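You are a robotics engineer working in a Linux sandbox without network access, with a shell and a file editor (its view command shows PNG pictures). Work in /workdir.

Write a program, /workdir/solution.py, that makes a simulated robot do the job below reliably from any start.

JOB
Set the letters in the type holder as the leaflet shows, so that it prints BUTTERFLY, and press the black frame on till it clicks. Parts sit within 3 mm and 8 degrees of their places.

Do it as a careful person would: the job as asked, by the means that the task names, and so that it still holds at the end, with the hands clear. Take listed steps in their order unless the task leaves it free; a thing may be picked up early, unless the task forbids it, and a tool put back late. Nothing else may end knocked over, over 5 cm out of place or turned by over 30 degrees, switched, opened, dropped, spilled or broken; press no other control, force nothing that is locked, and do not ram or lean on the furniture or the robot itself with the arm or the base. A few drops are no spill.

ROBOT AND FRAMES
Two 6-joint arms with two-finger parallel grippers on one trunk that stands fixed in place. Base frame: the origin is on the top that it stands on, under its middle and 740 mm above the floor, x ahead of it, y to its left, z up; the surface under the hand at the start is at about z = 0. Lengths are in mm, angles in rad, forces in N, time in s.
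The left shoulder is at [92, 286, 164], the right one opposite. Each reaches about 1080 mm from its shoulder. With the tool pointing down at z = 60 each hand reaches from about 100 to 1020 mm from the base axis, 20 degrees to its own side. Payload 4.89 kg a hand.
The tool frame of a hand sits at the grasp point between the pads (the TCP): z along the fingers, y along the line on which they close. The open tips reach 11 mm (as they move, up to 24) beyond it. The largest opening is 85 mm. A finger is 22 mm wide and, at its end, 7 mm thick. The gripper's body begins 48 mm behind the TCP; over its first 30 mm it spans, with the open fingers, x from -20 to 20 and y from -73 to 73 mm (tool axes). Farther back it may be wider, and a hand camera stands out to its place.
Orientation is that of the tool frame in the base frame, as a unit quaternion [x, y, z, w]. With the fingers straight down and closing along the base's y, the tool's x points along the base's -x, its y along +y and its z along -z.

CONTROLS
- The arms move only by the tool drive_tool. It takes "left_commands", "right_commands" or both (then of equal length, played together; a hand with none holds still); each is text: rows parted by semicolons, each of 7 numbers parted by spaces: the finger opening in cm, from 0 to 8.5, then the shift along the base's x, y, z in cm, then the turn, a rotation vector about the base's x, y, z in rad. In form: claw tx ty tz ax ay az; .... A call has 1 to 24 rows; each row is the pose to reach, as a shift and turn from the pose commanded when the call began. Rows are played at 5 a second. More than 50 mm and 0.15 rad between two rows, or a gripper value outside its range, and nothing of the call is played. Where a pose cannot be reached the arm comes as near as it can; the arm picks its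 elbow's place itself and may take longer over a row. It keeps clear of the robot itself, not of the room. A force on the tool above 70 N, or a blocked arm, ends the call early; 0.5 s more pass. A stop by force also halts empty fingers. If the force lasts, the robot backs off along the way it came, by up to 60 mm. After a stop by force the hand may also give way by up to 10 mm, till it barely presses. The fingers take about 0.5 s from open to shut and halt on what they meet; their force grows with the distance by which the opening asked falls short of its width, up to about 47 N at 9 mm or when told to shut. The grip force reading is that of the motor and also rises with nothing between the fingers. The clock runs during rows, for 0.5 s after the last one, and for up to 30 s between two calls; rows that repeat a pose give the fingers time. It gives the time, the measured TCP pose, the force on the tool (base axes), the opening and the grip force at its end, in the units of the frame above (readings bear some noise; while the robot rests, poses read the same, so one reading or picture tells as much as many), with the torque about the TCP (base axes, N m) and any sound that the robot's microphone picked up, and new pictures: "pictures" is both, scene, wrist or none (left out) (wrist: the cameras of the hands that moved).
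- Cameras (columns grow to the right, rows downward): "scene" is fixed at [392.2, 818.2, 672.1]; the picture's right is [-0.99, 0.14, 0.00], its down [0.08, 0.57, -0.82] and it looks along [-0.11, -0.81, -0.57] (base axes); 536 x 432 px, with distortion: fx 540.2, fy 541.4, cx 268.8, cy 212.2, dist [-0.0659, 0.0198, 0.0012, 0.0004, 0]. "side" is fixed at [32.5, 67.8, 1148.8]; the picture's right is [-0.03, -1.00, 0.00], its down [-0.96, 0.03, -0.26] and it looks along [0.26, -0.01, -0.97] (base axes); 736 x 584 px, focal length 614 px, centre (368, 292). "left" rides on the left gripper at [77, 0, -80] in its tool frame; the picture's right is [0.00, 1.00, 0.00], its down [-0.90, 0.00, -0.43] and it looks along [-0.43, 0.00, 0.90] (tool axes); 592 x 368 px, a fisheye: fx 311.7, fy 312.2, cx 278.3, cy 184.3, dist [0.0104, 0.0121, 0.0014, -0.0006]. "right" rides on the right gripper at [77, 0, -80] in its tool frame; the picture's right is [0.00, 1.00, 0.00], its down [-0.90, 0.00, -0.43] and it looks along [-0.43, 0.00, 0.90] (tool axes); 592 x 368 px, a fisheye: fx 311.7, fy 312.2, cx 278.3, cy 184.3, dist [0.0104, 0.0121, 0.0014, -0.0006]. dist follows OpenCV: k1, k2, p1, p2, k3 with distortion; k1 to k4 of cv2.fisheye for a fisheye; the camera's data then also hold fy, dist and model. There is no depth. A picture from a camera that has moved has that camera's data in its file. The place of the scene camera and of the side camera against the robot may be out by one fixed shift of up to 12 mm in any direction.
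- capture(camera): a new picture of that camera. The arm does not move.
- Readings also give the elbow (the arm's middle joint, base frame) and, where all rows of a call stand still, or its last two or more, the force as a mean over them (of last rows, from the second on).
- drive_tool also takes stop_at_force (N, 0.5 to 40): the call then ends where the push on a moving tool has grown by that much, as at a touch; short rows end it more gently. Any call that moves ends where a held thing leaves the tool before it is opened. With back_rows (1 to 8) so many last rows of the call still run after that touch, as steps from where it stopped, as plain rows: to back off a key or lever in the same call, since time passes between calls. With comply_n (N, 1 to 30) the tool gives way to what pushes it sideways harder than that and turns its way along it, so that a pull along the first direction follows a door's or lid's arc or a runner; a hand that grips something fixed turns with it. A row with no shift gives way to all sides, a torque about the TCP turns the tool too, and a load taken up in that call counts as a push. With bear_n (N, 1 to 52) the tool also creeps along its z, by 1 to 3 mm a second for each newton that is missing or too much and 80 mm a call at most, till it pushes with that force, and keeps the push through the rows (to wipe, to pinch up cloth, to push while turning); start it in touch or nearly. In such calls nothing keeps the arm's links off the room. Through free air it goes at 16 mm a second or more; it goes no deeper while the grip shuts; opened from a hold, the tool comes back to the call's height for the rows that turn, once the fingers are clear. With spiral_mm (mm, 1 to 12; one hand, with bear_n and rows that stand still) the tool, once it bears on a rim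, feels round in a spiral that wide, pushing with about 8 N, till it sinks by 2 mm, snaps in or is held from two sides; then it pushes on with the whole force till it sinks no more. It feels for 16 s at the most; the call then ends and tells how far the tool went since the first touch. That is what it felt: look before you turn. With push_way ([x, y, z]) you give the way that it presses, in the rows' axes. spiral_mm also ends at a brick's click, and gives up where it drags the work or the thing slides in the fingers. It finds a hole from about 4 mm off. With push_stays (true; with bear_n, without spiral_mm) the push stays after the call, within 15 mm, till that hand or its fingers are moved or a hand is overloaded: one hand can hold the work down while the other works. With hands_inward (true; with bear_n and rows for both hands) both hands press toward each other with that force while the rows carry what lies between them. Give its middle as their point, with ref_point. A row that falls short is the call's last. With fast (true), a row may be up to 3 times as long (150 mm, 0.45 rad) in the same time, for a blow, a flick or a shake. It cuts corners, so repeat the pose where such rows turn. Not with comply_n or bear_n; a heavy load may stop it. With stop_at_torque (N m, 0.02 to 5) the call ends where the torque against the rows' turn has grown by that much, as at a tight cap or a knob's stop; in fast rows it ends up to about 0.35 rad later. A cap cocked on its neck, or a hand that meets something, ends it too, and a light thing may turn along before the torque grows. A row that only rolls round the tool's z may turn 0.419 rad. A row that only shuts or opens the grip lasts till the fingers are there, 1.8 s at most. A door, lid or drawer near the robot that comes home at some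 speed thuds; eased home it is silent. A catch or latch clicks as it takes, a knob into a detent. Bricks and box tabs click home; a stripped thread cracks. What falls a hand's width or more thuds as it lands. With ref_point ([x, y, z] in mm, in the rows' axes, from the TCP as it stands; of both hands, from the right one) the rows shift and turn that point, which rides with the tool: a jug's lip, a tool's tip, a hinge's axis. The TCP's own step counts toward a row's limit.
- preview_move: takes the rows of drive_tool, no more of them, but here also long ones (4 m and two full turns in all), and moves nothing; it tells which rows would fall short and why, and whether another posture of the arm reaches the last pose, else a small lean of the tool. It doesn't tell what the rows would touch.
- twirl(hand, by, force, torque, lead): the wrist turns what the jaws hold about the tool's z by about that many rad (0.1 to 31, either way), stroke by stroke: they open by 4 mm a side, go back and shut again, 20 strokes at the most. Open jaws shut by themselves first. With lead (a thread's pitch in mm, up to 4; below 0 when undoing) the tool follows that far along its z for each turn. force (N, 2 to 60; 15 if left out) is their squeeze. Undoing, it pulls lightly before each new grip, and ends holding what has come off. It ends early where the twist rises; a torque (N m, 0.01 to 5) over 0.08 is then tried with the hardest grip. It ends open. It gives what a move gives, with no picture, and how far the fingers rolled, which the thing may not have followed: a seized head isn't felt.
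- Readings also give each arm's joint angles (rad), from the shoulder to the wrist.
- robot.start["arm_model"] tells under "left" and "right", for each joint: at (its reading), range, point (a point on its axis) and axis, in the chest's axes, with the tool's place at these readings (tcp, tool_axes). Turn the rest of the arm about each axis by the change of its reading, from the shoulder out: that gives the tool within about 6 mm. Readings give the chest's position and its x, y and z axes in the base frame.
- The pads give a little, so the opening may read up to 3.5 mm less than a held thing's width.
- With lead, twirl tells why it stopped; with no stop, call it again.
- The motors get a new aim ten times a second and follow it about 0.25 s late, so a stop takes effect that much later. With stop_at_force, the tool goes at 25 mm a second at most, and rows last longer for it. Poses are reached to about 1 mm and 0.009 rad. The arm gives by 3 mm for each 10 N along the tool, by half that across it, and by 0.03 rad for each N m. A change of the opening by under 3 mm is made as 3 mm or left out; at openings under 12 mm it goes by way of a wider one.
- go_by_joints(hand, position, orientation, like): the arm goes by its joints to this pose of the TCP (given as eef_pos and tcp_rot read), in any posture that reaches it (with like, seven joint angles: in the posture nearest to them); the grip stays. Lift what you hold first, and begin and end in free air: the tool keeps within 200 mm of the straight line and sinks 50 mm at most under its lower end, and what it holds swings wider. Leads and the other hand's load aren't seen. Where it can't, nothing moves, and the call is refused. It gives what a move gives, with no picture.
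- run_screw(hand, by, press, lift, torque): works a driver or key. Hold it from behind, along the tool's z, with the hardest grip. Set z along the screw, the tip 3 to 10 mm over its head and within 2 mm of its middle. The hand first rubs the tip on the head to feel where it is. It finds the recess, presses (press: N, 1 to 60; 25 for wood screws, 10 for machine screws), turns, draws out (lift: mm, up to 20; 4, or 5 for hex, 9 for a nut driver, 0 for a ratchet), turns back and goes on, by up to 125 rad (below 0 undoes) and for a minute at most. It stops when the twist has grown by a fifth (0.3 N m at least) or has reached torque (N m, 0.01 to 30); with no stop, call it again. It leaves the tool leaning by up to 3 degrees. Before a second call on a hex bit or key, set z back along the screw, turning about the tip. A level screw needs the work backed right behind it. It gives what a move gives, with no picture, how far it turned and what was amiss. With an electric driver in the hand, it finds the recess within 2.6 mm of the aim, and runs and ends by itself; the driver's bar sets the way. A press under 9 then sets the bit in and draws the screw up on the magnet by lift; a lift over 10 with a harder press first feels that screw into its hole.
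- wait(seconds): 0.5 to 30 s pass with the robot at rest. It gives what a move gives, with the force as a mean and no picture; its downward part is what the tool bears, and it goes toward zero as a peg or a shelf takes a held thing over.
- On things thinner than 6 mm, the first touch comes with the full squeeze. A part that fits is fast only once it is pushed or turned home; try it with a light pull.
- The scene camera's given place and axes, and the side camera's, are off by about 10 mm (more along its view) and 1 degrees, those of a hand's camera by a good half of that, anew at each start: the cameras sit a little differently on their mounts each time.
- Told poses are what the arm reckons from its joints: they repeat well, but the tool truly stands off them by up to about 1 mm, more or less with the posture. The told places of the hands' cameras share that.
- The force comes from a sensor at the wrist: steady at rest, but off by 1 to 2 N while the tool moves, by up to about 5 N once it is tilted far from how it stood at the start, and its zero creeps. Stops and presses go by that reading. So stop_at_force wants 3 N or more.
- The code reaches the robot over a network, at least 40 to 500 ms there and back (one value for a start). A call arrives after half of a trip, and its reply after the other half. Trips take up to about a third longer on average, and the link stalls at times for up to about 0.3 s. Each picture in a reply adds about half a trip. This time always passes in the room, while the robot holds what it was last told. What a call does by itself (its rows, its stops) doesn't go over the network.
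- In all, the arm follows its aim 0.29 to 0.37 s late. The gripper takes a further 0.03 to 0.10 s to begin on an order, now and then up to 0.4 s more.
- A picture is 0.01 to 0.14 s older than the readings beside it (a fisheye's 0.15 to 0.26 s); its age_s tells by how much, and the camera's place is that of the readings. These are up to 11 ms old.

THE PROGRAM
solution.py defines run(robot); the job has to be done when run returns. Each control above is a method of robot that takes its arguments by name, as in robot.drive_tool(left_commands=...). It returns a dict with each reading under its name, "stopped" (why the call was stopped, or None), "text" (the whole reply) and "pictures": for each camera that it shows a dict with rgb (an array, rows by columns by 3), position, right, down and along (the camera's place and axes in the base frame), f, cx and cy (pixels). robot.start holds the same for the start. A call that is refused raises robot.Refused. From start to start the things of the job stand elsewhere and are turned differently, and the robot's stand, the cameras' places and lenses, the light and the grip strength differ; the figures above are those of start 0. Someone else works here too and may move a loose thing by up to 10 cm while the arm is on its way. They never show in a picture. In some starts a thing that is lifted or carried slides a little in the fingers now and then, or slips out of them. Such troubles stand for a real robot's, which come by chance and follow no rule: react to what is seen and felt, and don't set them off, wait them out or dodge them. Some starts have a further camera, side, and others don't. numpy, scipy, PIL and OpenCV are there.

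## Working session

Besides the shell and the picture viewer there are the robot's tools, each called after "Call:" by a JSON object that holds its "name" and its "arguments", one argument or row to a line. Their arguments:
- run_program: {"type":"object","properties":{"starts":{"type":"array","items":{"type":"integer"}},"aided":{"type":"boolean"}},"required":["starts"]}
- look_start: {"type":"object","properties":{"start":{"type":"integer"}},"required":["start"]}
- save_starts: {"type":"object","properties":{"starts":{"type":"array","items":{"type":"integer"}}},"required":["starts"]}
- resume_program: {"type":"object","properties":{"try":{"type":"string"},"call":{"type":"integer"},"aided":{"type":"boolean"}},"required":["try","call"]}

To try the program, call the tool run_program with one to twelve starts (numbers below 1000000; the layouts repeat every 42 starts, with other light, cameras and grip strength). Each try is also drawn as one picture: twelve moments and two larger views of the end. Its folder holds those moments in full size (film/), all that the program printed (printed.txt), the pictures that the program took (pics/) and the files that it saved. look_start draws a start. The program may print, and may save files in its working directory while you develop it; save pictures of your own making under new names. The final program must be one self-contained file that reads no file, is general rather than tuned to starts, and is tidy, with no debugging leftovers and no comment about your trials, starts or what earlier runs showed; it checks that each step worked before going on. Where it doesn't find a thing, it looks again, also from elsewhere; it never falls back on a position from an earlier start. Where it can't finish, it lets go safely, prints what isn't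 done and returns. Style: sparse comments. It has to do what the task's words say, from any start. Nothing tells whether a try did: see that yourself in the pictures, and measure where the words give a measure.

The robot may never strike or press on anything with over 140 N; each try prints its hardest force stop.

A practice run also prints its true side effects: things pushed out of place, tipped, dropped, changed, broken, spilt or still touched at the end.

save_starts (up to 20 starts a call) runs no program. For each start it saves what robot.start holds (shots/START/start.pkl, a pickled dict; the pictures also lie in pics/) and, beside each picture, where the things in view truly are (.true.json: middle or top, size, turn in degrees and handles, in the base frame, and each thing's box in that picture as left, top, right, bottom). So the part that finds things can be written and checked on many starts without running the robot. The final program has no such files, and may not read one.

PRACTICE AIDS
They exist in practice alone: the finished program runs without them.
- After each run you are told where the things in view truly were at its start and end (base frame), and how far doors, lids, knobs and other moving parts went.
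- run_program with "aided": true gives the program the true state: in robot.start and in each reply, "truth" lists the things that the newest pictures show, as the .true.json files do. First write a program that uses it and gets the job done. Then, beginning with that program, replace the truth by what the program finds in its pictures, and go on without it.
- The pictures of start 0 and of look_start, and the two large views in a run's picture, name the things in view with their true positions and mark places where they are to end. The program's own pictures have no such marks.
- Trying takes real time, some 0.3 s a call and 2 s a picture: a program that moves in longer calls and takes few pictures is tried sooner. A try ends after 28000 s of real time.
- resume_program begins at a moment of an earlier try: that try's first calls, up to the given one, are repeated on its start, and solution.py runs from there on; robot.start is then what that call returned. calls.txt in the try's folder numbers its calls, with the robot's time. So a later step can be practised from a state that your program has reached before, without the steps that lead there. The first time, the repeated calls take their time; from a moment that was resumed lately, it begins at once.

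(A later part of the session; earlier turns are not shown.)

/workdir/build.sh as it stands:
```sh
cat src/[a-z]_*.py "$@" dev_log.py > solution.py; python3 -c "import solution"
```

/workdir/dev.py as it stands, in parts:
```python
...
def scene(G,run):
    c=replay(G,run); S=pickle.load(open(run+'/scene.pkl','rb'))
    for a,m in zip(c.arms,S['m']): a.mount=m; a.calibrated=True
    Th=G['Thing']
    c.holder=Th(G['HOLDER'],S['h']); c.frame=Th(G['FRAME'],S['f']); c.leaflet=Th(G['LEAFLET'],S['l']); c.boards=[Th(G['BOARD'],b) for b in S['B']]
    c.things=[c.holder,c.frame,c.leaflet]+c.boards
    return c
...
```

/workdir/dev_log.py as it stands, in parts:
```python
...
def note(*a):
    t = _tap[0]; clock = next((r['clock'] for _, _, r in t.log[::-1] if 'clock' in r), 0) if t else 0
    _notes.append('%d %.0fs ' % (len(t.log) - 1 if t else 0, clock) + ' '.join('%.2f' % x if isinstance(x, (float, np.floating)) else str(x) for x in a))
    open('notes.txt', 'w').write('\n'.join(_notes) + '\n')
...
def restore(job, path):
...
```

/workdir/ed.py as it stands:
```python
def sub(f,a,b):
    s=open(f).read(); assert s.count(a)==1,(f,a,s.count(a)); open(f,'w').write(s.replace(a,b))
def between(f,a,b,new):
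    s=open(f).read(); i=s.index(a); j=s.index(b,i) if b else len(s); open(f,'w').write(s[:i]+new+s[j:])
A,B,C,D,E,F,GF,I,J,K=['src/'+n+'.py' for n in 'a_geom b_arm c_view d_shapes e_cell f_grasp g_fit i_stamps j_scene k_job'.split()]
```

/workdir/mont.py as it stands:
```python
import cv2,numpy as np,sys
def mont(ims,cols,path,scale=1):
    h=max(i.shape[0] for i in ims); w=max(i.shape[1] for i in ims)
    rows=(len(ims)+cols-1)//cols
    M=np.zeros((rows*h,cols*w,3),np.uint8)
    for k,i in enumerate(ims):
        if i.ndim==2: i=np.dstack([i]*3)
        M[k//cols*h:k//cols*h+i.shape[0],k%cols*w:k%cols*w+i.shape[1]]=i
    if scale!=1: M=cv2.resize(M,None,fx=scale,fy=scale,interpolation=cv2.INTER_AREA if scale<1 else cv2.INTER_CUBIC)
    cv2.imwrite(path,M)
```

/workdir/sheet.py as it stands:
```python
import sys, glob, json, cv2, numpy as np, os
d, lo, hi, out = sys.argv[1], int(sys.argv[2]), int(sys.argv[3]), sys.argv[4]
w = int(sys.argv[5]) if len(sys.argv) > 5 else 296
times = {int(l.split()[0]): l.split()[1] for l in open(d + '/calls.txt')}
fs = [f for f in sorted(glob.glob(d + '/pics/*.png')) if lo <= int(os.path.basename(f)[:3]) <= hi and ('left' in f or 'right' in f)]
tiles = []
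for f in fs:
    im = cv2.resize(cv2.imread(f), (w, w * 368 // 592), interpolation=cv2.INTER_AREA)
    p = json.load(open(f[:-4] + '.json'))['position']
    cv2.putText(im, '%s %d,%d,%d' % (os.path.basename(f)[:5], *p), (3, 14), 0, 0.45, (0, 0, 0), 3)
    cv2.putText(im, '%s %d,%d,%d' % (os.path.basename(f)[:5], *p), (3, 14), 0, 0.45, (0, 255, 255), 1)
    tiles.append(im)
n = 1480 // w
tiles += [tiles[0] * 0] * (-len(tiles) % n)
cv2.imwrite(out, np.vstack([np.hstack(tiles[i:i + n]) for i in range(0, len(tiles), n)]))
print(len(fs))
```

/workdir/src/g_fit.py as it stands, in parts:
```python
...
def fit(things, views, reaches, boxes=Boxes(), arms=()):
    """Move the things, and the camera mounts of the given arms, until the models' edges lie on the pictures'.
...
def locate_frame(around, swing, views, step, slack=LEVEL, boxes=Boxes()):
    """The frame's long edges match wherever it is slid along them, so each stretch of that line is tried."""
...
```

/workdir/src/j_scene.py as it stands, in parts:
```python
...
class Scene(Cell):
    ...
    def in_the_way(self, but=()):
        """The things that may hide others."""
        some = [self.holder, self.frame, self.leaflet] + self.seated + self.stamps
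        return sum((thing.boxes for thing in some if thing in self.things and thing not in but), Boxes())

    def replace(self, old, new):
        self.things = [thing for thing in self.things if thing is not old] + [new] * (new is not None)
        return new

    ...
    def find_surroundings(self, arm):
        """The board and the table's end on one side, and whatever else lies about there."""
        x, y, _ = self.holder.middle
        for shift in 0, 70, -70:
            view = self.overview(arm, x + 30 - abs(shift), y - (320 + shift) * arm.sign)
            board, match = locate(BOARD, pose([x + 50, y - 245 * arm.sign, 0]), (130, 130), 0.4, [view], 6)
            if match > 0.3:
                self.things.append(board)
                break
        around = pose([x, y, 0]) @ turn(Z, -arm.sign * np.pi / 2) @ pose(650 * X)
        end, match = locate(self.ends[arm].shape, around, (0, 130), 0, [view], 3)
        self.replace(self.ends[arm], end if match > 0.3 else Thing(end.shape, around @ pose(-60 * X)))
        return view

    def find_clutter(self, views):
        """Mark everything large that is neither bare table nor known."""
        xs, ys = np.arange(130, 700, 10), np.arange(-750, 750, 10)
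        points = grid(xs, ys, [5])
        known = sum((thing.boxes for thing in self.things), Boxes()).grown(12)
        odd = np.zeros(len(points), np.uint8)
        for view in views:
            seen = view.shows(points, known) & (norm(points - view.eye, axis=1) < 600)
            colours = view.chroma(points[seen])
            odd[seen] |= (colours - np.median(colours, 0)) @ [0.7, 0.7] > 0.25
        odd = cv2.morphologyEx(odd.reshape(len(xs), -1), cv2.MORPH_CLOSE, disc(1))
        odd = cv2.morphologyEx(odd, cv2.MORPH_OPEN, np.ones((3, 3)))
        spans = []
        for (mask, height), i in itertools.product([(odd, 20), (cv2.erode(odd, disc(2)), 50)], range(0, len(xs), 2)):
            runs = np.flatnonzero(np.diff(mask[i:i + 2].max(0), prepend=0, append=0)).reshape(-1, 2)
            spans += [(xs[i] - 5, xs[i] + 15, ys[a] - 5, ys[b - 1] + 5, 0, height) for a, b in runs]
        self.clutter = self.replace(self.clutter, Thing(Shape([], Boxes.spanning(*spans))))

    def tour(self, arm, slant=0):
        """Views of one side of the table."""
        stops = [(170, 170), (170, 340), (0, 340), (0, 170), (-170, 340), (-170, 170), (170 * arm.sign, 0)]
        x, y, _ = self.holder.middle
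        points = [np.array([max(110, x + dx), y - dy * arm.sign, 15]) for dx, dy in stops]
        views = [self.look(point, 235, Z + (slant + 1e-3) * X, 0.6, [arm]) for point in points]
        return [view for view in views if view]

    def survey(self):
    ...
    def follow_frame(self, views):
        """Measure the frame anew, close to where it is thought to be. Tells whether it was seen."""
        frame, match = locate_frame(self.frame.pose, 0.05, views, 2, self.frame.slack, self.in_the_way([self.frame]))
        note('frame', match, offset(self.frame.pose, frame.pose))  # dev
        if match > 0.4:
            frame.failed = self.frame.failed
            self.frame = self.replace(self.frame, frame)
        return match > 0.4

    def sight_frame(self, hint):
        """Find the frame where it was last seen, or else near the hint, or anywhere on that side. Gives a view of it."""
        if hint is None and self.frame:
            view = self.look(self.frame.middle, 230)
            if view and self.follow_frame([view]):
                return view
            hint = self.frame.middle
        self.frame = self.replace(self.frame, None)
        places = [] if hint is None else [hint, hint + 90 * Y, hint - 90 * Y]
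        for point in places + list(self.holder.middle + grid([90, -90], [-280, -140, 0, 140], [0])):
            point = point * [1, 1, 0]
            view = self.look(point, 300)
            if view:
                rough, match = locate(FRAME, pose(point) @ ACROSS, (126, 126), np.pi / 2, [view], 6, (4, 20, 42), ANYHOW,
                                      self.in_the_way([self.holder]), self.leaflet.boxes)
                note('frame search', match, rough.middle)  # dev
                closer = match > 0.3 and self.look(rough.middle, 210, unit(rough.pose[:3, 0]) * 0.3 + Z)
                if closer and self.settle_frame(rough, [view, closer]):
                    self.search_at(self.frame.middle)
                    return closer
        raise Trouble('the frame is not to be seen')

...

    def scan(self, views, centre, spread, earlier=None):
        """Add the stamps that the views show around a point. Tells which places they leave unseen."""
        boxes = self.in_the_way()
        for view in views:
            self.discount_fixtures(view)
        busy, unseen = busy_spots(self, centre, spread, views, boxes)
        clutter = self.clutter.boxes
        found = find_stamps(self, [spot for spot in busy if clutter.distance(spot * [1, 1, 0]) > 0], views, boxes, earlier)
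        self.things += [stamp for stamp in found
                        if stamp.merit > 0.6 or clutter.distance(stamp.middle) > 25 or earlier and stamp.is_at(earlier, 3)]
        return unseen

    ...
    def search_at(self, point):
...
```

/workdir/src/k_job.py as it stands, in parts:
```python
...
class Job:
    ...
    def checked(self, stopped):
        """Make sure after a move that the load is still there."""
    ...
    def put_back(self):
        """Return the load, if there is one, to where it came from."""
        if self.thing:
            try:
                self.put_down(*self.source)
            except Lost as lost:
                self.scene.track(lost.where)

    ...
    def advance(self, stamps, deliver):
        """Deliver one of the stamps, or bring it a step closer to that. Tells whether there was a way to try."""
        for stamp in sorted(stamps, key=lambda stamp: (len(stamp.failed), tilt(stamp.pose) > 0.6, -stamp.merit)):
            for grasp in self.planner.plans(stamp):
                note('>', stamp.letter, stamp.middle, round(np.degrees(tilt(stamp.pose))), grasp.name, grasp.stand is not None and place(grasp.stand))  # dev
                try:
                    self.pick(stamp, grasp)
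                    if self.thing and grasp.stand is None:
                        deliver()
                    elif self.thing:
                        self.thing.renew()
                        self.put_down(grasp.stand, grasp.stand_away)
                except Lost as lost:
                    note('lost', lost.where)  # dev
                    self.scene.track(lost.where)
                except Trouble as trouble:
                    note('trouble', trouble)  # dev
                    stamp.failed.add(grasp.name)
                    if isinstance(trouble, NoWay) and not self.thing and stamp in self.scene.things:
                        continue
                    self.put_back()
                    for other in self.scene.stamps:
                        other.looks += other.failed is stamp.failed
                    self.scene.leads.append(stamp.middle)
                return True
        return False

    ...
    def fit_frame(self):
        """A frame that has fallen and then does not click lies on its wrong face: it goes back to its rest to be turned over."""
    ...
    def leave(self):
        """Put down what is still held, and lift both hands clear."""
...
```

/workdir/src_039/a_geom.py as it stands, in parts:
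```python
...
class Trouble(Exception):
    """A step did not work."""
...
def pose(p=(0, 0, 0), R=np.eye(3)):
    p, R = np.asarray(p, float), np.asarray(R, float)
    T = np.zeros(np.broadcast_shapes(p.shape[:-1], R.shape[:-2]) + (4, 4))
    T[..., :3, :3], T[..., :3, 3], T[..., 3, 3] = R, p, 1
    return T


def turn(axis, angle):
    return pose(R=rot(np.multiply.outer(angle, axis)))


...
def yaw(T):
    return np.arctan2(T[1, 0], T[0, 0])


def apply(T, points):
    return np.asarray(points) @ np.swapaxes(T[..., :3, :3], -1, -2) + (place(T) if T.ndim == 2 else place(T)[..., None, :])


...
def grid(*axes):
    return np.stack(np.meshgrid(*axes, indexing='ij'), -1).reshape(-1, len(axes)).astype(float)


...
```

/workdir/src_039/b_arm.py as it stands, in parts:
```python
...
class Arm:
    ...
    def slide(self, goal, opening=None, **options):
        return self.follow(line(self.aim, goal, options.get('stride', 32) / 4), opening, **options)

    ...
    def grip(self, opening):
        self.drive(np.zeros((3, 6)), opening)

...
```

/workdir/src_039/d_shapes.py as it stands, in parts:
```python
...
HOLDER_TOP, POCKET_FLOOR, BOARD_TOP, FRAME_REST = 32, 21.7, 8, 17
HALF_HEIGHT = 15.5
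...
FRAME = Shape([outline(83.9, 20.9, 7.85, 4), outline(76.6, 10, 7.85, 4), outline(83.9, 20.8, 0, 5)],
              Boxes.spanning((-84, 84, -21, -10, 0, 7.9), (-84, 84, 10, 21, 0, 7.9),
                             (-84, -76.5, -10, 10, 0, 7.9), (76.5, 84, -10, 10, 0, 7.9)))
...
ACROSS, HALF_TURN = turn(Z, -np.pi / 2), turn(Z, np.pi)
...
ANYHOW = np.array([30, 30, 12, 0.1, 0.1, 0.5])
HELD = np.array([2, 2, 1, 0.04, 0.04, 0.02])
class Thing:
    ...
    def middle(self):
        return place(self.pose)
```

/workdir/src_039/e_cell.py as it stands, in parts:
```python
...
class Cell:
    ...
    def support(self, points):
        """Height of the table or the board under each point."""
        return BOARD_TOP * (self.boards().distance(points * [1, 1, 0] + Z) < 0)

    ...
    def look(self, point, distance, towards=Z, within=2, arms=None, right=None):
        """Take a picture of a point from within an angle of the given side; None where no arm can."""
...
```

```bash
cd /workdir && cut -c1-170 runs/041_start121/notes.txt | head -40; python3 sheet.py runs/041_start121 0 400 v/s041.png 370; ls runs/041_start121/pics | grep png | tr '\n' ' '; sed -n 1,172p src/f_grasp.py
```

```text
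1 468s frame 0.59 [ 1.34  0.26  0.1   0.   -0.   -0.  ]
1 468s > frame [ 375.35 -348.17   17.05] -1.82 ('right', 0.7, 0, 0)
5 478s frame 0.56 [-0.31 -0.05  0.06  0.   -0.    0.  ]
7 484s gap 42.00
13 493s lost [ 364.8 -348.   120.2]
14 496s frame search 0.76 [ 366.73 -349.34   14.36]
15 504s frame settled [0.61 0.48 0.42 0.31 0.34 0.62 0.62] [ 364.62 -351.27    2.38]
16 510s trouble no arm can take the frame
17 514s frame 0.72 [ 0.52 -1.35  2.63  0.   -0.07 -0.  ]
17 514s trouble no arm can take the frame
18 517s frame 0.70 [ 0.24  0.25  0.19 -0.    0.   -0.  ]
18 517s trouble no arm can take the frame
19 520s frame 0.72 [-0.02 -0.13 -0.07  0.    0.   -0.  ]
19 520s trouble no arm can take the frame
20 524s frame 0.72 [ 0.02  0.05 -0.11 -0.   -0.   -0.  ]
20 524s trouble no arm can take the frame
21 527s frame 0.71 [-0.09 -0.03 -0.16 -0.   -0.   -0.  ]
21 527s trouble no arm can take the frame
22 530s frame 0.70 [-0.08  0.19  0.25 -0.   -0.    0.  ]
22 530s trouble no arm can take the frame
23 533s frame 0.71 [-0.   -0.01 -0.13  0.   -0.   -0.  ]
23 533s trouble no arm can take the frame
24 536s frame 0.70 [ 0.01  0.05  0.04 -0.    0.    0.  ]
24 536s trouble no arm can take the frame
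25 540s frame 0.71 [-0.01 -0.04 -0.04 -0.   -0.    0.  ]
25 540s trouble no arm can take the frame
26 543s frame 0.70 [ 0.    0.04  0.12  0.    0.   -0.  ]
26 543s trouble no arm can take the frame
27 546s frame 0.70 [ 0.   -0.02 -0.   -0.   -0.   -0.  ]
27 546s trouble no arm can take the frame
28 549s frame 0.70 [-0.   -0.01 -0.08 -0.    0.    0.  ]
28 549s trouble no arm can take the frame
28 549s Traceback (most recent call last):
  File "solution.py", line 2054, in run
    try: _run(t)
         ~~~~^^^
  File "solution.py", line 2009, in run
    job.fit_frame(); job.leave(); print(job.clicked)
    ~~~~~~~~~~~~~^^
  File "solution.py", line 1957, in fit_frame
18
213_left.png 215_left.png 219_right.png 229_right.png 230_right.png 231_right.png 232_right.png 233_right.png 235_right.png 236_right.png 237_right.png 238_right.png 239_right.png 240_right.png 241_right.png 242_right.png 243_right.png 245_right.png # ---------------------------------------------------------------- ways to hold things

# The hold for setting a stamp: from above, clear of the letter before it, the camera over the empty pockets.
SETTING_GRIP = pose([-4.2, 0, 21.5]) @ DOWN
FRAME_GRIPS = np.array([pose(24 * Z), pose(24 * Z) @ HALF_TURN]) @ DOWN
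RAIL_GRIPS = (pose(grid([0], [-15.5, 15.5], [2.5]))[:, None] @ FRAME_GRIPS).reshape(-1, 4, 4)
END_GRIPS = np.array([end @ pose([70, 0, 6]) @ turn(Y, 0.8) @ DOWN @ pose(-17 * Z) @ roll
                      for end, roll in itertools.product((pose(), HALF_TURN), repeat=2)])
APPROACH, SPARE = 50, 12
# Ways to come in, the surest first: by how much the jaws are askew (they square the stamp as they close), and their spare opening.
ENTRIES = [(0, SPARE), (0, 7), (0.3, 16), (-0.3, 16), (0.55, 22), (-0.55, 22)]


def stamp_grips():
    """Tool poses in the stamp's frame, with the width held, the area under each pad, a cost, and a number for each tool direction."""
    grips = []
    foot = Boxes.spanning((-9, 9, -15, 15, -16, -6.5))
    for closing, width, across, depth, face, cost in ((Y, 18, X, Z, grid(np.arange(-6.5, 7), np.arange(-6, 14)), 0),
                                                      (X, 14, Y, Z, grid(np.arange(-8.5, 9), np.arange(-6, 14)), 0.3),
                                                      (Y, 24, X, Z, grid(np.arange(-6.5, 7), np.arange(-15, -6)), 1.5),
                                                      (X, 14, Y, Z, grid(np.arange(-11.5, 12), np.arange(-15, -6)), 2.5),
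                                                      (Z, 31, X, Y, grid(np.arange(-6, 7), np.arange(-8, 9)), 1.5)):
        centres = grid(np.arange(-16, 17, 2), np.arange(-20, 25, 2)) @ [across, depth]
        for sign, pitch in itertools.product((1, -1), np.arange(36) * np.pi / 18):
            axes = pose(R=np.column_stack([np.cross(sign * closing, -depth), sign * closing, -depth]))
            poses = pose(centres) @ axes @ turn(Y, pitch) @ pose(-15 * Z)
            under = apply(inv(poses), face @ [across, depth])
            area = ((abs(under[..., 0]) < 11) & (abs(under[..., 2] - 6) < 18)).sum(1)
            fine = (area > (140 if width == 31 else 55)) & ((hand_boxes(width, True).gap_to(foot, poses) > 1.5) | (cost > 1))
            kind = len(grips)
            grips += [(T, width, a, cost, kind) for T, a in zip(poses[fine], area[fine])]
    return [np.array(column) for column in zip(*grips)]


GRIPS, GRIP_WIDTHS, GRIP_AREAS, GRIP_COSTS, GRIP_KINDS = stamp_grips()


def toppling():
    """Tool poses that lay the frame on its other face: its far end drags on the board while it pivots between the pads."""
    share = np.linspace(0, 1, 8)
    slant = 0.43 + share * (np.pi / 2 - 0.43)
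    held_end = np.column_stack([170 * np.sin(slant) - 100, 0 * share, 154 * np.cos(slant) + 6 * share])
    return pose(held_end) @ turn(Y, 1.2 * (1 - share)) @ DOWN @ pose(-17 * Z)


def tilt(T):
    return np.arccos(np.clip(T[..., 2, 2], -1, 1))


def lean(tools):
    return np.pi - tilt(tools)


def skewed(T, angle):
    return displaced(T, np.array([0, 0, 0, 0, 0, angle]))


class Grasp:
    """How to take a thing, and where to put it down if it cannot go straight to the holder."""

    def __init__(self, arm, bearing, grip, width, entry, away, kind):
        self.arm, self.idle, self.grip, self.width, self.away = arm, parked(bearing), grip, width, away
        self.skew, self.opening = entry[0], width + entry[1]
        self.name = arm.side, bearing, kind, self.skew
        self.stand = self.stand_away = self.path = None

    def tool(self, thing):
        return skewed(thing.pose, self.skew) @ self.grip

    def way_in(self, thing):
        return line(pose(self.away) @ self.tool(thing), self.tool(thing))


class Planner:
    def __init__(self, cell):
        self.cell = cell

    def ways_in(self, arm, idle, tools, opening, but=()):
        """For each tool pose, the shift to a free pose from which it is reached in a line; nan where there is none."""
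        ways = np.full((len(tools), 3), np.nan)
        clear = self.cell.room(arm, tools, opening, but, idle) > 1.5
        for away in APPROACH * Z + 0 * place(tools), -APPROACH * tools[:, :3, 2]:
            left = clear & np.isnan(ways[:, 0])
            for share, need in (1, 10), (0.6, 2), (0.3, 2):
                left[left] = self.cell.room(arm, pose(share * away[left]) @ tools[left], opening, but, idle) > need
            left[left] = abs(arm.solve(pose(away[left]) @ tools[left]) - arm.solve(tools[left])).max(-1) < 0.8
            ways[left] = away[left]
        return ways

    def grips(self, stamp, entry):
        """The best grip of each kind that the fingers have room for: poses, widths, kinds and costs."""
        tools = skewed(stamp.pose, entry[0]) @ GRIPS
        gap = np.full(len(tools), -1.)
        for width in set(GRIP_WIDTHS):
            some = (GRIP_WIDTHS == width) & (lean(tools) < 1.2) & (GRIP_AREAS > 90 * (entry[0] != 0))
            gap[some] = np.minimum(hand_boxes(width + entry[1], True).gap_to(self.cell.obstacles(), tools[some], 3),
                                   hand_boxes(width, True).gap_to(self.cell.obstacles([stamp]), tools[some], 3))
        to_base = np.min([norm((place(tools @ pose(7 * Z)) - arm.shoulder)[:, :2], axis=1) for arm in self.cell.arms], 0)
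        cost = GRIP_COSTS + 250 / np.minimum(GRIP_AREAS, 230) - 0.3 * gap + 0.5 * lean(tools) ** 2 + np.maximum(0, 131 - to_base)
        order = np.flatnonzero(gap > 1.8)
        order = order[np.argsort(cost[order])]
        best = order[np.unique(GRIP_KINDS[order], return_index=True)[1]]
        return GRIPS[best], GRIP_WIDTHS[best], GRIP_KINDS[best], cost[best]

    def spots(self, stamp):
        """Level places with room around them, the handiest first."""
        points = grid(np.arange(150, 520, 20), np.arange(-400, 401, 20), [0])
        corners = self.cell.support(points[:, None] + grid([-32, 32], [-32, 32], [0]))
        points[:, 2] = corners.max(1)
        others = [thing for thing in self.cell.things if thing is not stamp and thing.shape is not BOARD]
        room = sum((thing.boxes for thing in others), Boxes()).distance(points + 15 * Z)
        reach = np.min([norm((points - arm.shoulder)[:, :2], axis=1) for arm in self.cell.arms], 0)
        cost = (norm(points - stamp.middle, axis=1) / 400 - np.minimum(room, 90) / 40 - np.minimum(reach, 400) / 100
                - 0.4 * (points[:, 2] > 0))
        chosen = []
        for i in np.argsort(cost):
            if len(chosen) < 10 and np.ptp(corners[i]) == 0 and room[i] > 40 and all(norm(points[i] - p) > 50 for p in chosen):
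                if (norm(self.cell.unseen - points[i], axis=1) > 35).all():
                    chosen.append(points[i])
        return np.array(chosen).reshape(-1, 3)

    def stands(self, stamp, rests):
        """Poses to put the stamp down in, from which an arm can go on with it, with a cost for each arm."""
        spots = self.spots(stamp)
        stands, costs = [], []
        for rest, onward, width in rests:
            poses = (pose(spots)[:, None] @ turn(Z, np.arange(12) * np.pi / 6) @ rest).reshape(-1, 4, 4)
            able = np.array([np.isfinite(self.ways_in(arm, parked(), poses @ onward, width + SPARE + 8, [stamp])[:, 0])
                             & (self.cell.strain(arm, poses @ onward, parked()) == 0) for arm in self.cell.arms])
            rank = np.repeat(np.arange(len(spots)), 12) * 0.1
            stands.append(poses[able.any(0)])
            costs.append((rank + ~able)[:, able.any(0)])
        return np.concatenate(stands), dict(zip(self.cell.arms, np.hstack(costs)))

    def options(self, thing, entry, grips, widths, kinds, costs):
        """Those of the grips that an arm can come in for, the cheapest first."""
        near, far = sorted(self.cell.arms, key=lambda arm: arm.sign * thing.middle[1] + 120 * self.cell.is_parked(arm))
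        setups = [(near, BEARINGS[0], 0)] + [(far, bearing, 0.4 + 0.1 * i) for i, bearing in enumerate(BEARINGS)]
        options = []
        for (arm, bearing, extra), width in itertools.product(setups, set(widths)):
            some = np.flatnonzero(np.equal(widths, width))
            tools = skewed(thing.pose, entry[0]) @ grips[some]
            ways = self.ways_in(arm, parked(bearing), tools, width + entry[1], [thing])
            total = np.take(costs, some) + extra + self.cell.strain(arm, tools, parked(bearing))
            options += [(cost, Grasp(arm, bearing, grips[i], width, entry, away, kinds[i]))
                        for i, away, cost in zip(some, ways, total) if np.isfinite(away[0])]
        return [grasp for cost, grasp in sorted(options, key=lambda option: option[0]) if grasp.name not in thing.failed]

    def restagings(self, thing, options, stands, costs):
        """Those of the options that can put the thing down in one of the stands; one that is upside down may fall the last bit."""
        for grasp in options:
            arm, tools = grasp.arm, pose(8 * (tilt(thing.pose) > 2.5) * Z) @ stands @ grasp.grip
            some = np.flatnonzero(lean(tools) < 1.15)
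            ways = self.ways_in(arm, grasp.idle, tools[some], grasp.width + SPARE, [thing])
            some, ways = some[np.isfinite(ways[:, 0])], ways[np.isfinite(ways[:, 0])]
            if len(some) and grasp.name not in thing.failed:
                swing = abs(arm.solve(tools[some]) - arm.solve(grasp.tool(thing))).max(-1)
                tipping = norm(stands[some, 2, :3] - thing.pose[2, :3], axis=1) * (grasp.skew != 0)
                j = np.argmin(costs[arm][some] + 0.3 * swing + 2 * tipping + 2 * self.cell.strain(arm, tools[some], grasp.idle))
                grasp.stand, grasp.stand_away = stands[some[j]], ways[j]
                yield grasp

    def plans(self, stamp):
        """Straight to the holder if it can be; else stand it up at a free spot; else lay it down at one."""
        if tilt(stamp.pose) < 0.6:
            yield from self.options(stamp, ENTRIES[0], SETTING_GRIP[None], [18], ['setting'], [0])
        stands = functools.cache(lambda i: self.stands(stamp, (STANDING, LYING)[i]))
        for entry in ENTRIES:
            options = self.options(stamp, entry, *self.grips(stamp, entry))
            for i in [0, 1][::-1 if entry[0] and tilt(stamp.pose) > 0.6 else 1] if options else ():
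                yield from self.restagings(stamp, options, *stands(i))
```

View /workdir/v/s041.png

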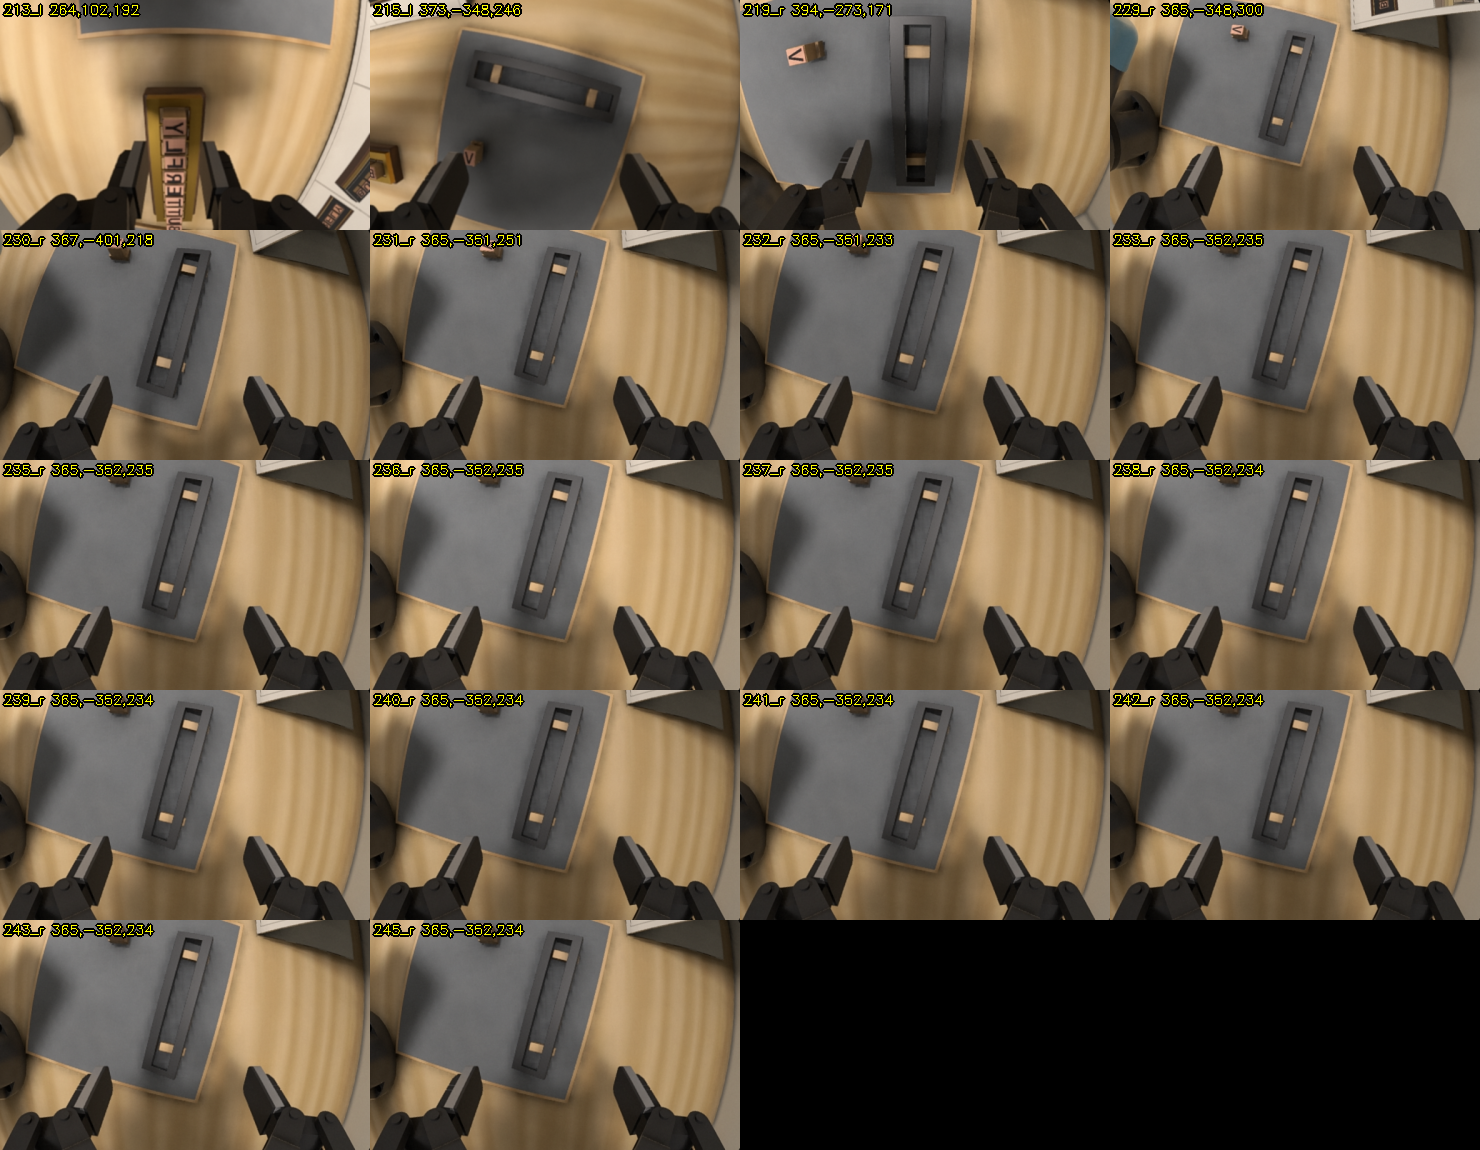

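```bash
cd /workdir && cat src/e_cell.py; cat dev.py | head -60
```

```text
# ---------------------------------------------------------------- moving among the things

TABLE = Boxes.spanning((-900, 900, -900, 900, -100, 0))
TRANSIT_GAP, SELF_GAP, LEAST_SELF_GAP = 18, 32, 12
BEARINGS = (0.7, 1.4, 0, -0.5)


def parked(bearing=BEARINGS[0]):
    """Joint angles of an arm that stands up out of the way."""
    return np.array([bearing, -0.05, 0.55, 0.5, np.pi / 2, 0])


class Cell:
    """Both arms and what they must keep clear of. One arm works while the other is parked."""

    def __init__(self, robot):
        self.left, self.right = self.arms = Arm(robot, 'left'), Arm(robot, 'right')
        self.things, self.holder, self.unseen = [], None, np.zeros((0, 3))
        self.load = Boxes()

    def other(self, arm):
        return self.left if arm is self.right else self.right

    def obstacles(self, but=()):
        return sum((thing.boxes for thing in self.things if thing not in but), TABLE)

    def boards(self):
        return sum((thing.boxes for thing in self.things if thing.shape is BOARD), Boxes())

    def support(self, points):
        """Height of the table or the board under each point."""
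        return BOARD_TOP * (self.boards().distance(points * [1, 1, 0] + Z) < 0)

    def is_parked(self, arm):
        return abs(arm.joints - parked())[1:5].max() < 0.05

    def freedom(self, arm, poses, idle=None):
        """The arm's room to the robot itself. The other arm has the joint angles idle, or else stays as it is."""
        return arm.freedom(arm.solve(poses), POLE + self.other(arm).links(idle))

    def strain(self, arm, poses, idle):
        """A cost for coming close to the robot itself."""
        return np.maximum(0, SELF_GAP - self.freedom(arm, poses, idle)) / 16

    def clearance(self, arm, poses, opening, but=(), idle=None):
        """At each pose, the arm's room to the things and to the robot itself."""
        gap, freedom = np.full(len(poses), -1e3), self.freedom(arm, poses, idle)
        free = freedom > -25
        if free.any():
            obstacles = self.obstacles(but)
            gap[free] = (hand_boxes(opening) + self.load).gap_to(obstacles, poses[free])
            _, trunk, hand = arm.chain(arm.solve(poses[free]))
            elbow, wrist, radius = trunk[5]
            for a, b, radius in [trunk[4], (wrist, wrist + 28 * unit(wrist - elbow), radius), *hand[:2]]:
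                gap[free] = np.minimum(gap[free], obstacles.distance(np.stack([a, b])).min(0) - radius - 10)
        return np.stack([gap, freedom], -1)

    def room(self, arm, poses, opening, but=(), idle=None):
        """The arm's room to the things at each pose; far below zero where it cannot go."""
        gap, freedom = self.clearance(arm, poses, opening, but, idle).T
        return np.where(freedom > LEAST_SELF_GAP, gap, -1e3)

    def leg(self, arm, a, b, opening, need):
        """A clear path between two sets of joint angles: straight if it can be, else as the joints go."""
        ends = place(arm.chain(np.array([a, b]))[0])
        count = int(max(norm(ends[1] - ends[0]) / 7, abs(b - a).sum() / 0.03)) + 2
        share = np.linspace(0, 1, count)[:, None]
        swung = arm.chain(a + share * (b - a))[0]
        for path in pose(ends[0] + share * (ends[1] - ends[0]), swung[:, :3, :3]), swung:
            if abs(np.diff(arm.solve(path), axis=0)).max() < 0.12:
                if (self.clearance(arm, path[1:-1:2], opening) >= need).all():
                    return path[1:]
        return None

    def route(self, arm, goal, opening, margin):
        """The quickest chain of clear paths to the goal, by way of raised poses."""
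        ends = np.array([arm.aim, goal])
        raised = [pose(height * Z) @ end for end in ends for height in (50, 150)]
        raised += [end @ pose(-90 * Z) for end in ends]
        hubs = pose(grid([300, 440], [-420 * arm.sign, -200 * arm.sign, 40 * arm.sign], [220, 360]), DOWN[:3, :3])
        nodes = arm.solve(np.concatenate([ends, raised, hubs]))
        nodes[-len(hubs):, 5] = nodes[:2, 5].mean()
        poses = arm.chain(nodes)[0]
        need = np.minimum(self.clearance(arm, poses, opening) - [1, 3], [TRANSIT_GAP, margin])
        usable = [i for i in range(len(nodes)) if i < 2 or (need[i] >= [TRANSIT_GAP, need[:2, 1].min()]).all()]
        time = np.maximum(norm(place(poses)[:, None] - place(poses), axis=-1) / 230, abs(nodes[:, None] - nodes).max(-1) / 0.7)
        reached, queue = {0: []}, [(time[0, i] + time[i, 1] + 0.3 * (i != 1), time[0, i], 0, i) for i in usable[1:]]
        heapq.heapify(queue)
        while queue and 1 not in reached and need[1].min() > -4:
            _, spent, a, b = heapq.heappop(queue)
            path = None if b in reached else self.leg(arm, nodes[a], nodes[b], opening, np.minimum(need[a], need[b]))
            if path is not None:
                reached[b] = reached[a] + [path]
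                for c in usable:
                    if c not in reached:
                        total = spent + 0.3 + time[b, c]
                        heapq.heappush(queue, (total + time[c, 1] + 0.3 * (c != 1), total, b, c))
        return reached.get(1)

    def passable(self, arm, paths):
        return self.freedom(arm, np.concatenate(paths)).min() > SELF_GAP + 10 or arm.confirms(paths)

    def travel(self, arm, goal, opening=None, onward=(), **options):
        """Take the hand to a pose through free air, provided that it can go on from there along the onward paths."""
        opening = arm.opening if opening is None else opening
        for margin in SELF_GAP, 2 * SELF_GAP, 0:
            legs = self.route(arm, goal, max(opening, arm.gap), margin)
            if legs and self.passable(arm, [*legs, *onward]):
                stopped = None
                for path in legs:
                    stopped = stopped or arm.follow(path, opening, **(options if path is legs[-1] else {}))
                if not stopped:
                    return
                if stopped != 'fell short':
                    raise Trouble(stopped)
        raise NoWay('no clear way for the arm')

    def rise(self, arm, height=120):
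        if place(arm.aim)[2] < height:
            arm.withdraw((height - place(arm.aim)[2]) * Z)

    def park(self, arm, joints):
        if abs(arm.joints - joints)[:5].max() > 0.05:
            self.travel(arm, arm.chain(np.append(joints[:5], np.clip(arm.joints[5], -1.5, 1.5)))[0])

    def snap(self, arm):
        """The picture that came with the arm's last reply, or a new one."""
        pictures = arm.reply.get('pictures') or {}
        if arm.side not in pictures:
            pictures = arm.robot.capture(camera=arm.side)['pictures']
        return View(arm, pictures[arm.side], POLE + arm.links()[:5] + self.other(arm).links())

    def look(self, point, distance, towards=Z, within=2, arms=None, right=None):
        """Take a picture of a point from within an angle of the given side; None where no arm can."""
        leans = np.array([(0, 0, 0)] + [lean * np.array([np.cos(t), np.sin(t), 0]) for lean in (0.25, 0.5, 0.75, 1)
                                        for t in np.arange(12) * np.pi / 6])
        leans = leans[rot(leans)[:, :, 2] @ unit(towards) > np.cos(within)]
        sights = (pose(point, rot(leans))[:, None] @ DOWN @ turn(Z, np.arange(12) * np.pi / 6)).reshape(-1, 4, 4)
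        variants = [(1, 0, 0), (1.3, 0, 1.5), (1.1, 0.5, 1.2), (1.1, -0.5, 1.2)]
        cameras = np.concatenate([sights @ pose(-far * distance * Z) @ turn(Y, aside) @ turn(X, -0.13) for far, aside, _ in variants])
        poses, eyes = cameras @ inv(MOUNT), place(cameras)
        wish = 9 * np.arccos(np.clip(unit(eyes - point) @ unit(towards), -1, 1)) + np.repeat(np.array(variants)[:, 2], len(sights))
        if right is not None:
            wish += 9 * (1 - cameras[:, :3, 0] @ right)
        options = []
        for arm in arms or self.arms:
            joints, opening = arm.solve(poses), self.sight_opening(arm)
            cost = wish + abs(joints - arm.joints).max(-1) + norm(place(poses) - place(arm.tcp), axis=-1) / 300
            cost += 2 * (not self.is_parked(self.other(arm))) + 2 * self.strain(arm, poses, parked())
            fine = self.room(arm, poses, opening, idle=parked()) > TRANSIT_GAP
            for a, b, radius in POLE + arm.chain(joints)[1] + self.other(arm).links(parked()):
                fine &= segment_distance(a, b, eyes, point + 0 * eyes) > radius - 15
            options += [(cost[i], i, arm.sign, arm) for i in np.flatnonzero(fine)]
        for _, i, _, arm in sorted(options)[:4]:
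            self.park(self.other(arm), parked())
            try:
                self.travel(arm, poses[i], self.sight_opening(arm), hold=2, pictures='wrist')
                return self.snap(arm)
            except NoWay:
                continue
        return None

    def sight_opening(self, arm):
        return arm.opening if len(self.load.poses) else WIDE


import pickle, glob, sys, time, os
import numpy as np
np.set_printoptions(suppress=True, precision=2, linewidth=200)
from mont import mont
def source(parts):
    return ''.join(open(f).read() for p in parts for f in glob.glob(f'src/{p}_*.py'))
SURVEYS=sorted(glob.glob('runs/013_*')+glob.glob('runs/014_*'))
class FakeRobot:
    def __init__(s,start): s.start=start
def replay(G,run,upto=None):
    """Cell with the views of a logged run."""
    log=pickle.load(open(run+'/log.pkl','rb'))
    c=G['Cell'](FakeRobot(log[0][2]))
    c.views=[]
    for i,(n,k,r) in enumerate(log[1:upto],1):
        if 'left_eef_pos' in r:
            for a in c.arms: a.read(r)
        for a in c.arms:
            p=(r.get('pictures') or {}).get(a.side)
            if p is not None:
                v=G['View'](a,p,G['POLE']+a.links()[:5]+c.other(a).links()); v.call=i; c.views.append(v)
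    return c
def truths(run):
    T={}
    for t in pickle.load(open(run+'/truth.pkl','rb')): T.setdefault(t['name'],[]).append(t)
    return T
import cv2
def draw(v,uv,s=2,col=(0,0,255),im=None,r=8):
    if im is None: im=cv2.resize(v.rgb[:,:,::-1],None,fx=s,fy=s,interpolation=cv2.INTER_CUBIC)
    for p in uv: cv2.circle(im,tuple(np.round(((p+.5)*s-.5)*8).astype(int).tolist()),r,col,-1,cv2.LINE_AA,3)
    return im
def scene(G,run):
    c=replay(G,run); S=pickle.load(open(run+'/scene.pkl','rb'))
    for a,m in zip(c.arms,S['m']): a.mount=m; a.calibrated=True
    Th=G['Thing']
    c.holder=Th(G['HOLDER'],S['h']); c.frame=Th(G['FRAME'],S['f']); c.leaflet=Th(G['LEAFLET'],S['l']); c.boards=[Th(G['BOARD'],b) for b in S['B']]
    c.things=[c.holder,c.frame,c.leaflet]+c.boards
    return c
def stamps_of(run):
    out=[]
    for n,L in truths(run).items():
        if n.endswith(' stamp'):
            for t in L:
                if all(o['name']!=n or np.linalg.norm(np.subtract(o['centre'],t['centre']))>5 for o in out): out.append(t)
    return out
class End(BaseException): pass
class Replay:
    class Refused(Exception): pass
    def __init__(s,run,upto=None): s.log=pickle.load(open(run+'/log.pkl','rb'))[:upto]; s.start=s.log[0][2]; s.i=0
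    def __getattr__(s,n):
        def f(**k):
            s.i+=1
            if s.i>=len(s.log): raise End()
            if s.log[s.i][0]!=n: print('diverged',s.i); raise End()
            return s.log[s.i][2]
        return f
```

```bash
cd /workdir && python3 - <<'EOF'
from ed import *
between(J,"                closer = match > 0.3 and self.look(","    def scan(",'''                if match > 0.3:
                    sides = [self.look(rough.middle, 210, Z + side * rough.pose[:3, 1]) for side in (0.45, -0.45)]
                    if any(sides) and self.settle_frame(rough, [view, *filter(None, sides)]):
                        self.search_at(self.frame.middle)
                        return sides[0] or sides[1]
        raise Trouble('the frame is not to be seen')

    def settle_frame(self, rough, views):
        """Work out what the frame lies on, or else how it leans. Tells whether the views bear that out."""
        def find(height, slant):
            guess = pose(rough.middle + ray * (height - rough.middle[2]) / ray[2]) @ turn(Z, heading) @ slant
            return locate_frame(guess, 0.08, views, 3, boxes=boxes)

        def merit(frame, match):
            corners = apply(frame.pose, grid([-82, 82], [-19, 19], [0]))
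            return match * ((corners[:, 2] - self.support(corners)).min() > -4)

        ray, boxes = rough.middle - views[0].eye, self.in_the_way()
        heading = yaw(rough.pose @ HALF_TURN if rough.pose[:3, 0] @ self.holder.pose[:3, 0] < 0 else rough.pose)
        fits = [find(height, pose()) for height in (0, BOARD_TOP, FRAME_REST, HOLDER_TOP, POCKET_FLOOR + 2 * HALF_HEIGHT)]
        slants = turn(X, 0.3), turn(X, -0.3), turn(Y, 0.2), turn(Y, -0.2)
        starts = fits + [find(height, slant) for height in (6, 15, 28) for slant in slants]
        for start, _ in sorted(starts, key=lambda pair: -pair[1])[:6]:
            frame = Thing(FRAME, start.pose, ANYHOW)
            match = fit([frame], views, (6, 4, 3, 2, 2), boxes) - 0.06
            fits.append((Thing(FRAME, frame.pose, HELD), match))
        frame, match = max(fits, key=lambda pair: merit(*pair))
        note('frame settled', np.array([m for _, m in fits]), frame.middle, frame.pose[2, :2])  # dev
        if match > 0.35:
            self.frame = self.replace(None, frame)
            self.frame_home = frame.pose if self.frame_home is None else self.frame_home
        return match > 0.35

''')
sub(J,"""            frame.failed = self.frame.failed
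""","")
sub(K,"""                note('trouble', trouble)  # dev
                self.put_back()
            if self.clicked:""","""                note('trouble', trouble)  # dev
                self.put_back()
                hint = scene.frame and scene.frame.middle
            if self.clicked:""")
EOF
cat > x_frame2.py <<'EOF'
def run(robot):
    job = Job(robot); restore(job, '/workdir/runs/037_start121/state_8.pkl')
    for a in job.scene.arms: a.aim, a.opening = a.tcp, a.gap
    sight, spots = job.sight_holder, [pose([-10, 0, 10]), pose([10, 150, 25])]
    def dropping(over):
        if spots:
            job.arm.slide(spots.pop(0) @ job.arm.aim); job.arm.grip(70); job.arm.grip(30); job.checked(None)
        return sight(over)
    job.sight_holder = dropping
    job.fit_frame(); job.leave(); print(job.clicked)
EOF
bash build.sh x_frame2.py
```

```text
(no output)
```

Call:
{"name": "resume_program", "arguments": {
  "try": "037_start121",
  "call": 177
}}

```text
start 121: the program ran to its end; ended at 660 s after 69 calls; force stops 0; side effects: none; picture: runs/042_start121/film.png
truly, at the start (base frame, mm): letter b stamp middle [435.0, 135.0, 23.0], turned -21.0 degrees; letter u stamp middle [182.0, -290.0, 23.0], turned 80.0 degrees; letter t stamp middle [110.0, 113.0, 15.0], turned 77.0 degrees; letter t stamp middle [447.0, -319.0, 15.0], turned 145.0 degrees; letter e stamp middle [371.0, 127.0, 23.0], turned -42.0 degrees; letter r stamp middle [236.0, 104.0, 23.0], turned -115.0 degrees; letter f stamp middle [172.0, -190.0, 7.0], turned -168.0 degrees; letter l stamp middle [187.0, 326.0, 23.0], turned 69.0 degrees; letter y stamp middle [250.0, 177.0, 23.0], turned -133.0 degrees; clamp frame middle [375.0, -349.0, 21.0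], turned -104.0 degrees; stamp leaflet middle [573.0, -47.0, 133.0], turned -92.0 degrees; floral fabric middle [337.0, 480.0, 24.0], its own corners [[270.0, 570.0, 5.0], [211.0, 474.0, 0.0], [350.0, 391.0, 26.0], [460.0, 393.0, 1.0]], 23% lying open; letter a stamp middle [307.0, 278.0, 23.0], turned -90.0 degrees; letter board middle [307.0, 208.0, 4.0], turned -90.0 degrees; type holder middle [267.0, -47.0, 16.0], turned -90.0 degrees; letter p stamp middle [307.0, 138.0, 23.0], turned -83.0 degrees
truly, at the end (base frame, mm): letter b stamp middle [267.0, -115.0, 37.0], turned -90.0 degrees; letter u stamp middle [266.0, -98.0, 37.0], turned -90.0 degrees; letter t stamp middle [266.0, -81.0, 37.0], turned -90.0 degrees; letter t stamp middle [266.0, -64.0, 37.0], turned -90.0 degrees; letter e stamp middle [267.0, -46.0, 37.0], turned -91.0 degrees; letter r stamp middle [267.0, -30.0, 37.0], turned -90.0 degrees; letter f stamp middle [267.0, -12.0, 37.0], turned -89.0 degrees; letter l stamp middle [267.0, 5.0, 37.0], turned -90.0 degrees; letter y stamp middle [267.0, 22.0, 37.0], turned -90.0 degrees; clamp frame middle [267.0, -47.0, 36.0], turned -91.0 degrees; type holder middle [267.0, -47.0, 16.0], turned -90.0 degrees; letter p stamp middle [307.0, 138.0, 23.0], turned -83.0 degrees; letter v stamp middle [297.0, -267.0, 23.0], turned -99.0 degrees; stamp leaflet middle [573.0, -47.0, 133.0], turned -92.0 degrees; letter board middle [307.0, 208.0, 4.0], turned -90.0 degrees; type board middle [297.0, -329.0, 9.0], turned -104.0 degrees
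The frame has slipped out of the fingers.
The frame has slipped out of the fingers.
True
calls 70 real 243 cpu 65
```

```bash
cd /workdir && cut -c1-190 runs/042_start121/notes.txt | grep -av "holder\|press"; python3 sheet.py runs/042_start121 220 400 v/s042.png 296
```

```text
1 468s frame 0.59 [ 1.39  0.29  0.07  0.   -0.    0.  ]
1 468s > frame [ 375.39 -348.14   17.03] -1.82 ('right', 0.7, 0, 0)
5 478s frame 0.57 [-0.04  0.14 -0.01  0.    0.   -0.  ]
7 484s gap 42.00
13 492s lost [ 365.5 -347.8  119.9]
14 495s frame search 0.75 [ 367.36 -349.19   14.5 ]
17 506s frame settled [0.29 0.31 0.34 0.25 0.19 0.61 0.61 0.61 0.61 0.61 0.37] [ 367.97 -349.18   13.52] [-0.    0.27]
19 525s > frame [ 367.97 -349.18   13.52] -1.83 ('left', 0.7, 4, 0)
21 536s frame 0.70 [ 0.15 -0.35  0.29  0.01 -0.01 -0.  ]
23 541s gap 11.20
25 545s hold [0.76 0.77] [ 0.25  0.41 -2.07  0.    0.01 -0.  ]
27 550s put [ 0.29 -0.18 -0.89]
30 556s frame 0.43 [ 0.04  0.22  0.01 -0.    0.    0.  ]
30 556s > frame [ 374.33 -348.39   16.97] -1.82 ('right', 0.7, 0, 0)
34 566s frame 0.56 [-0.69  0.19 -0.02 -0.    0.    0.  ]
36 572s gap 42.00
39 578s HEARD thud
42 582s lost [ 383.8 -198.   120.4]
43 584s frame search 0.67 [ 383.6  -199.02    4.93]
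46 598s frame settled [0.39 0.43 0.27 0.17 0.17 0.71 0.71 0.71 0.71 0.6  0.71] [ 384.26 -197.97    5.67] [ 0.07 -0.01]
48 621s > frame [ 384.26 -197.97    5.67] -1.80 ('right', 0.7, 0, 0)
49 624s frame 0.80 [ 0.31  0.08  0.26 -0.   -0.01  0.  ]
51 630s gap 42.00
54 636s hold [0.87 0.57] [ 0.33 -0.01 -2.63  0.    0.    0.  ]
58 643s down (0, 0) [-0.29  0.44  1.6 ]
66 657s HEARD snap
15
```

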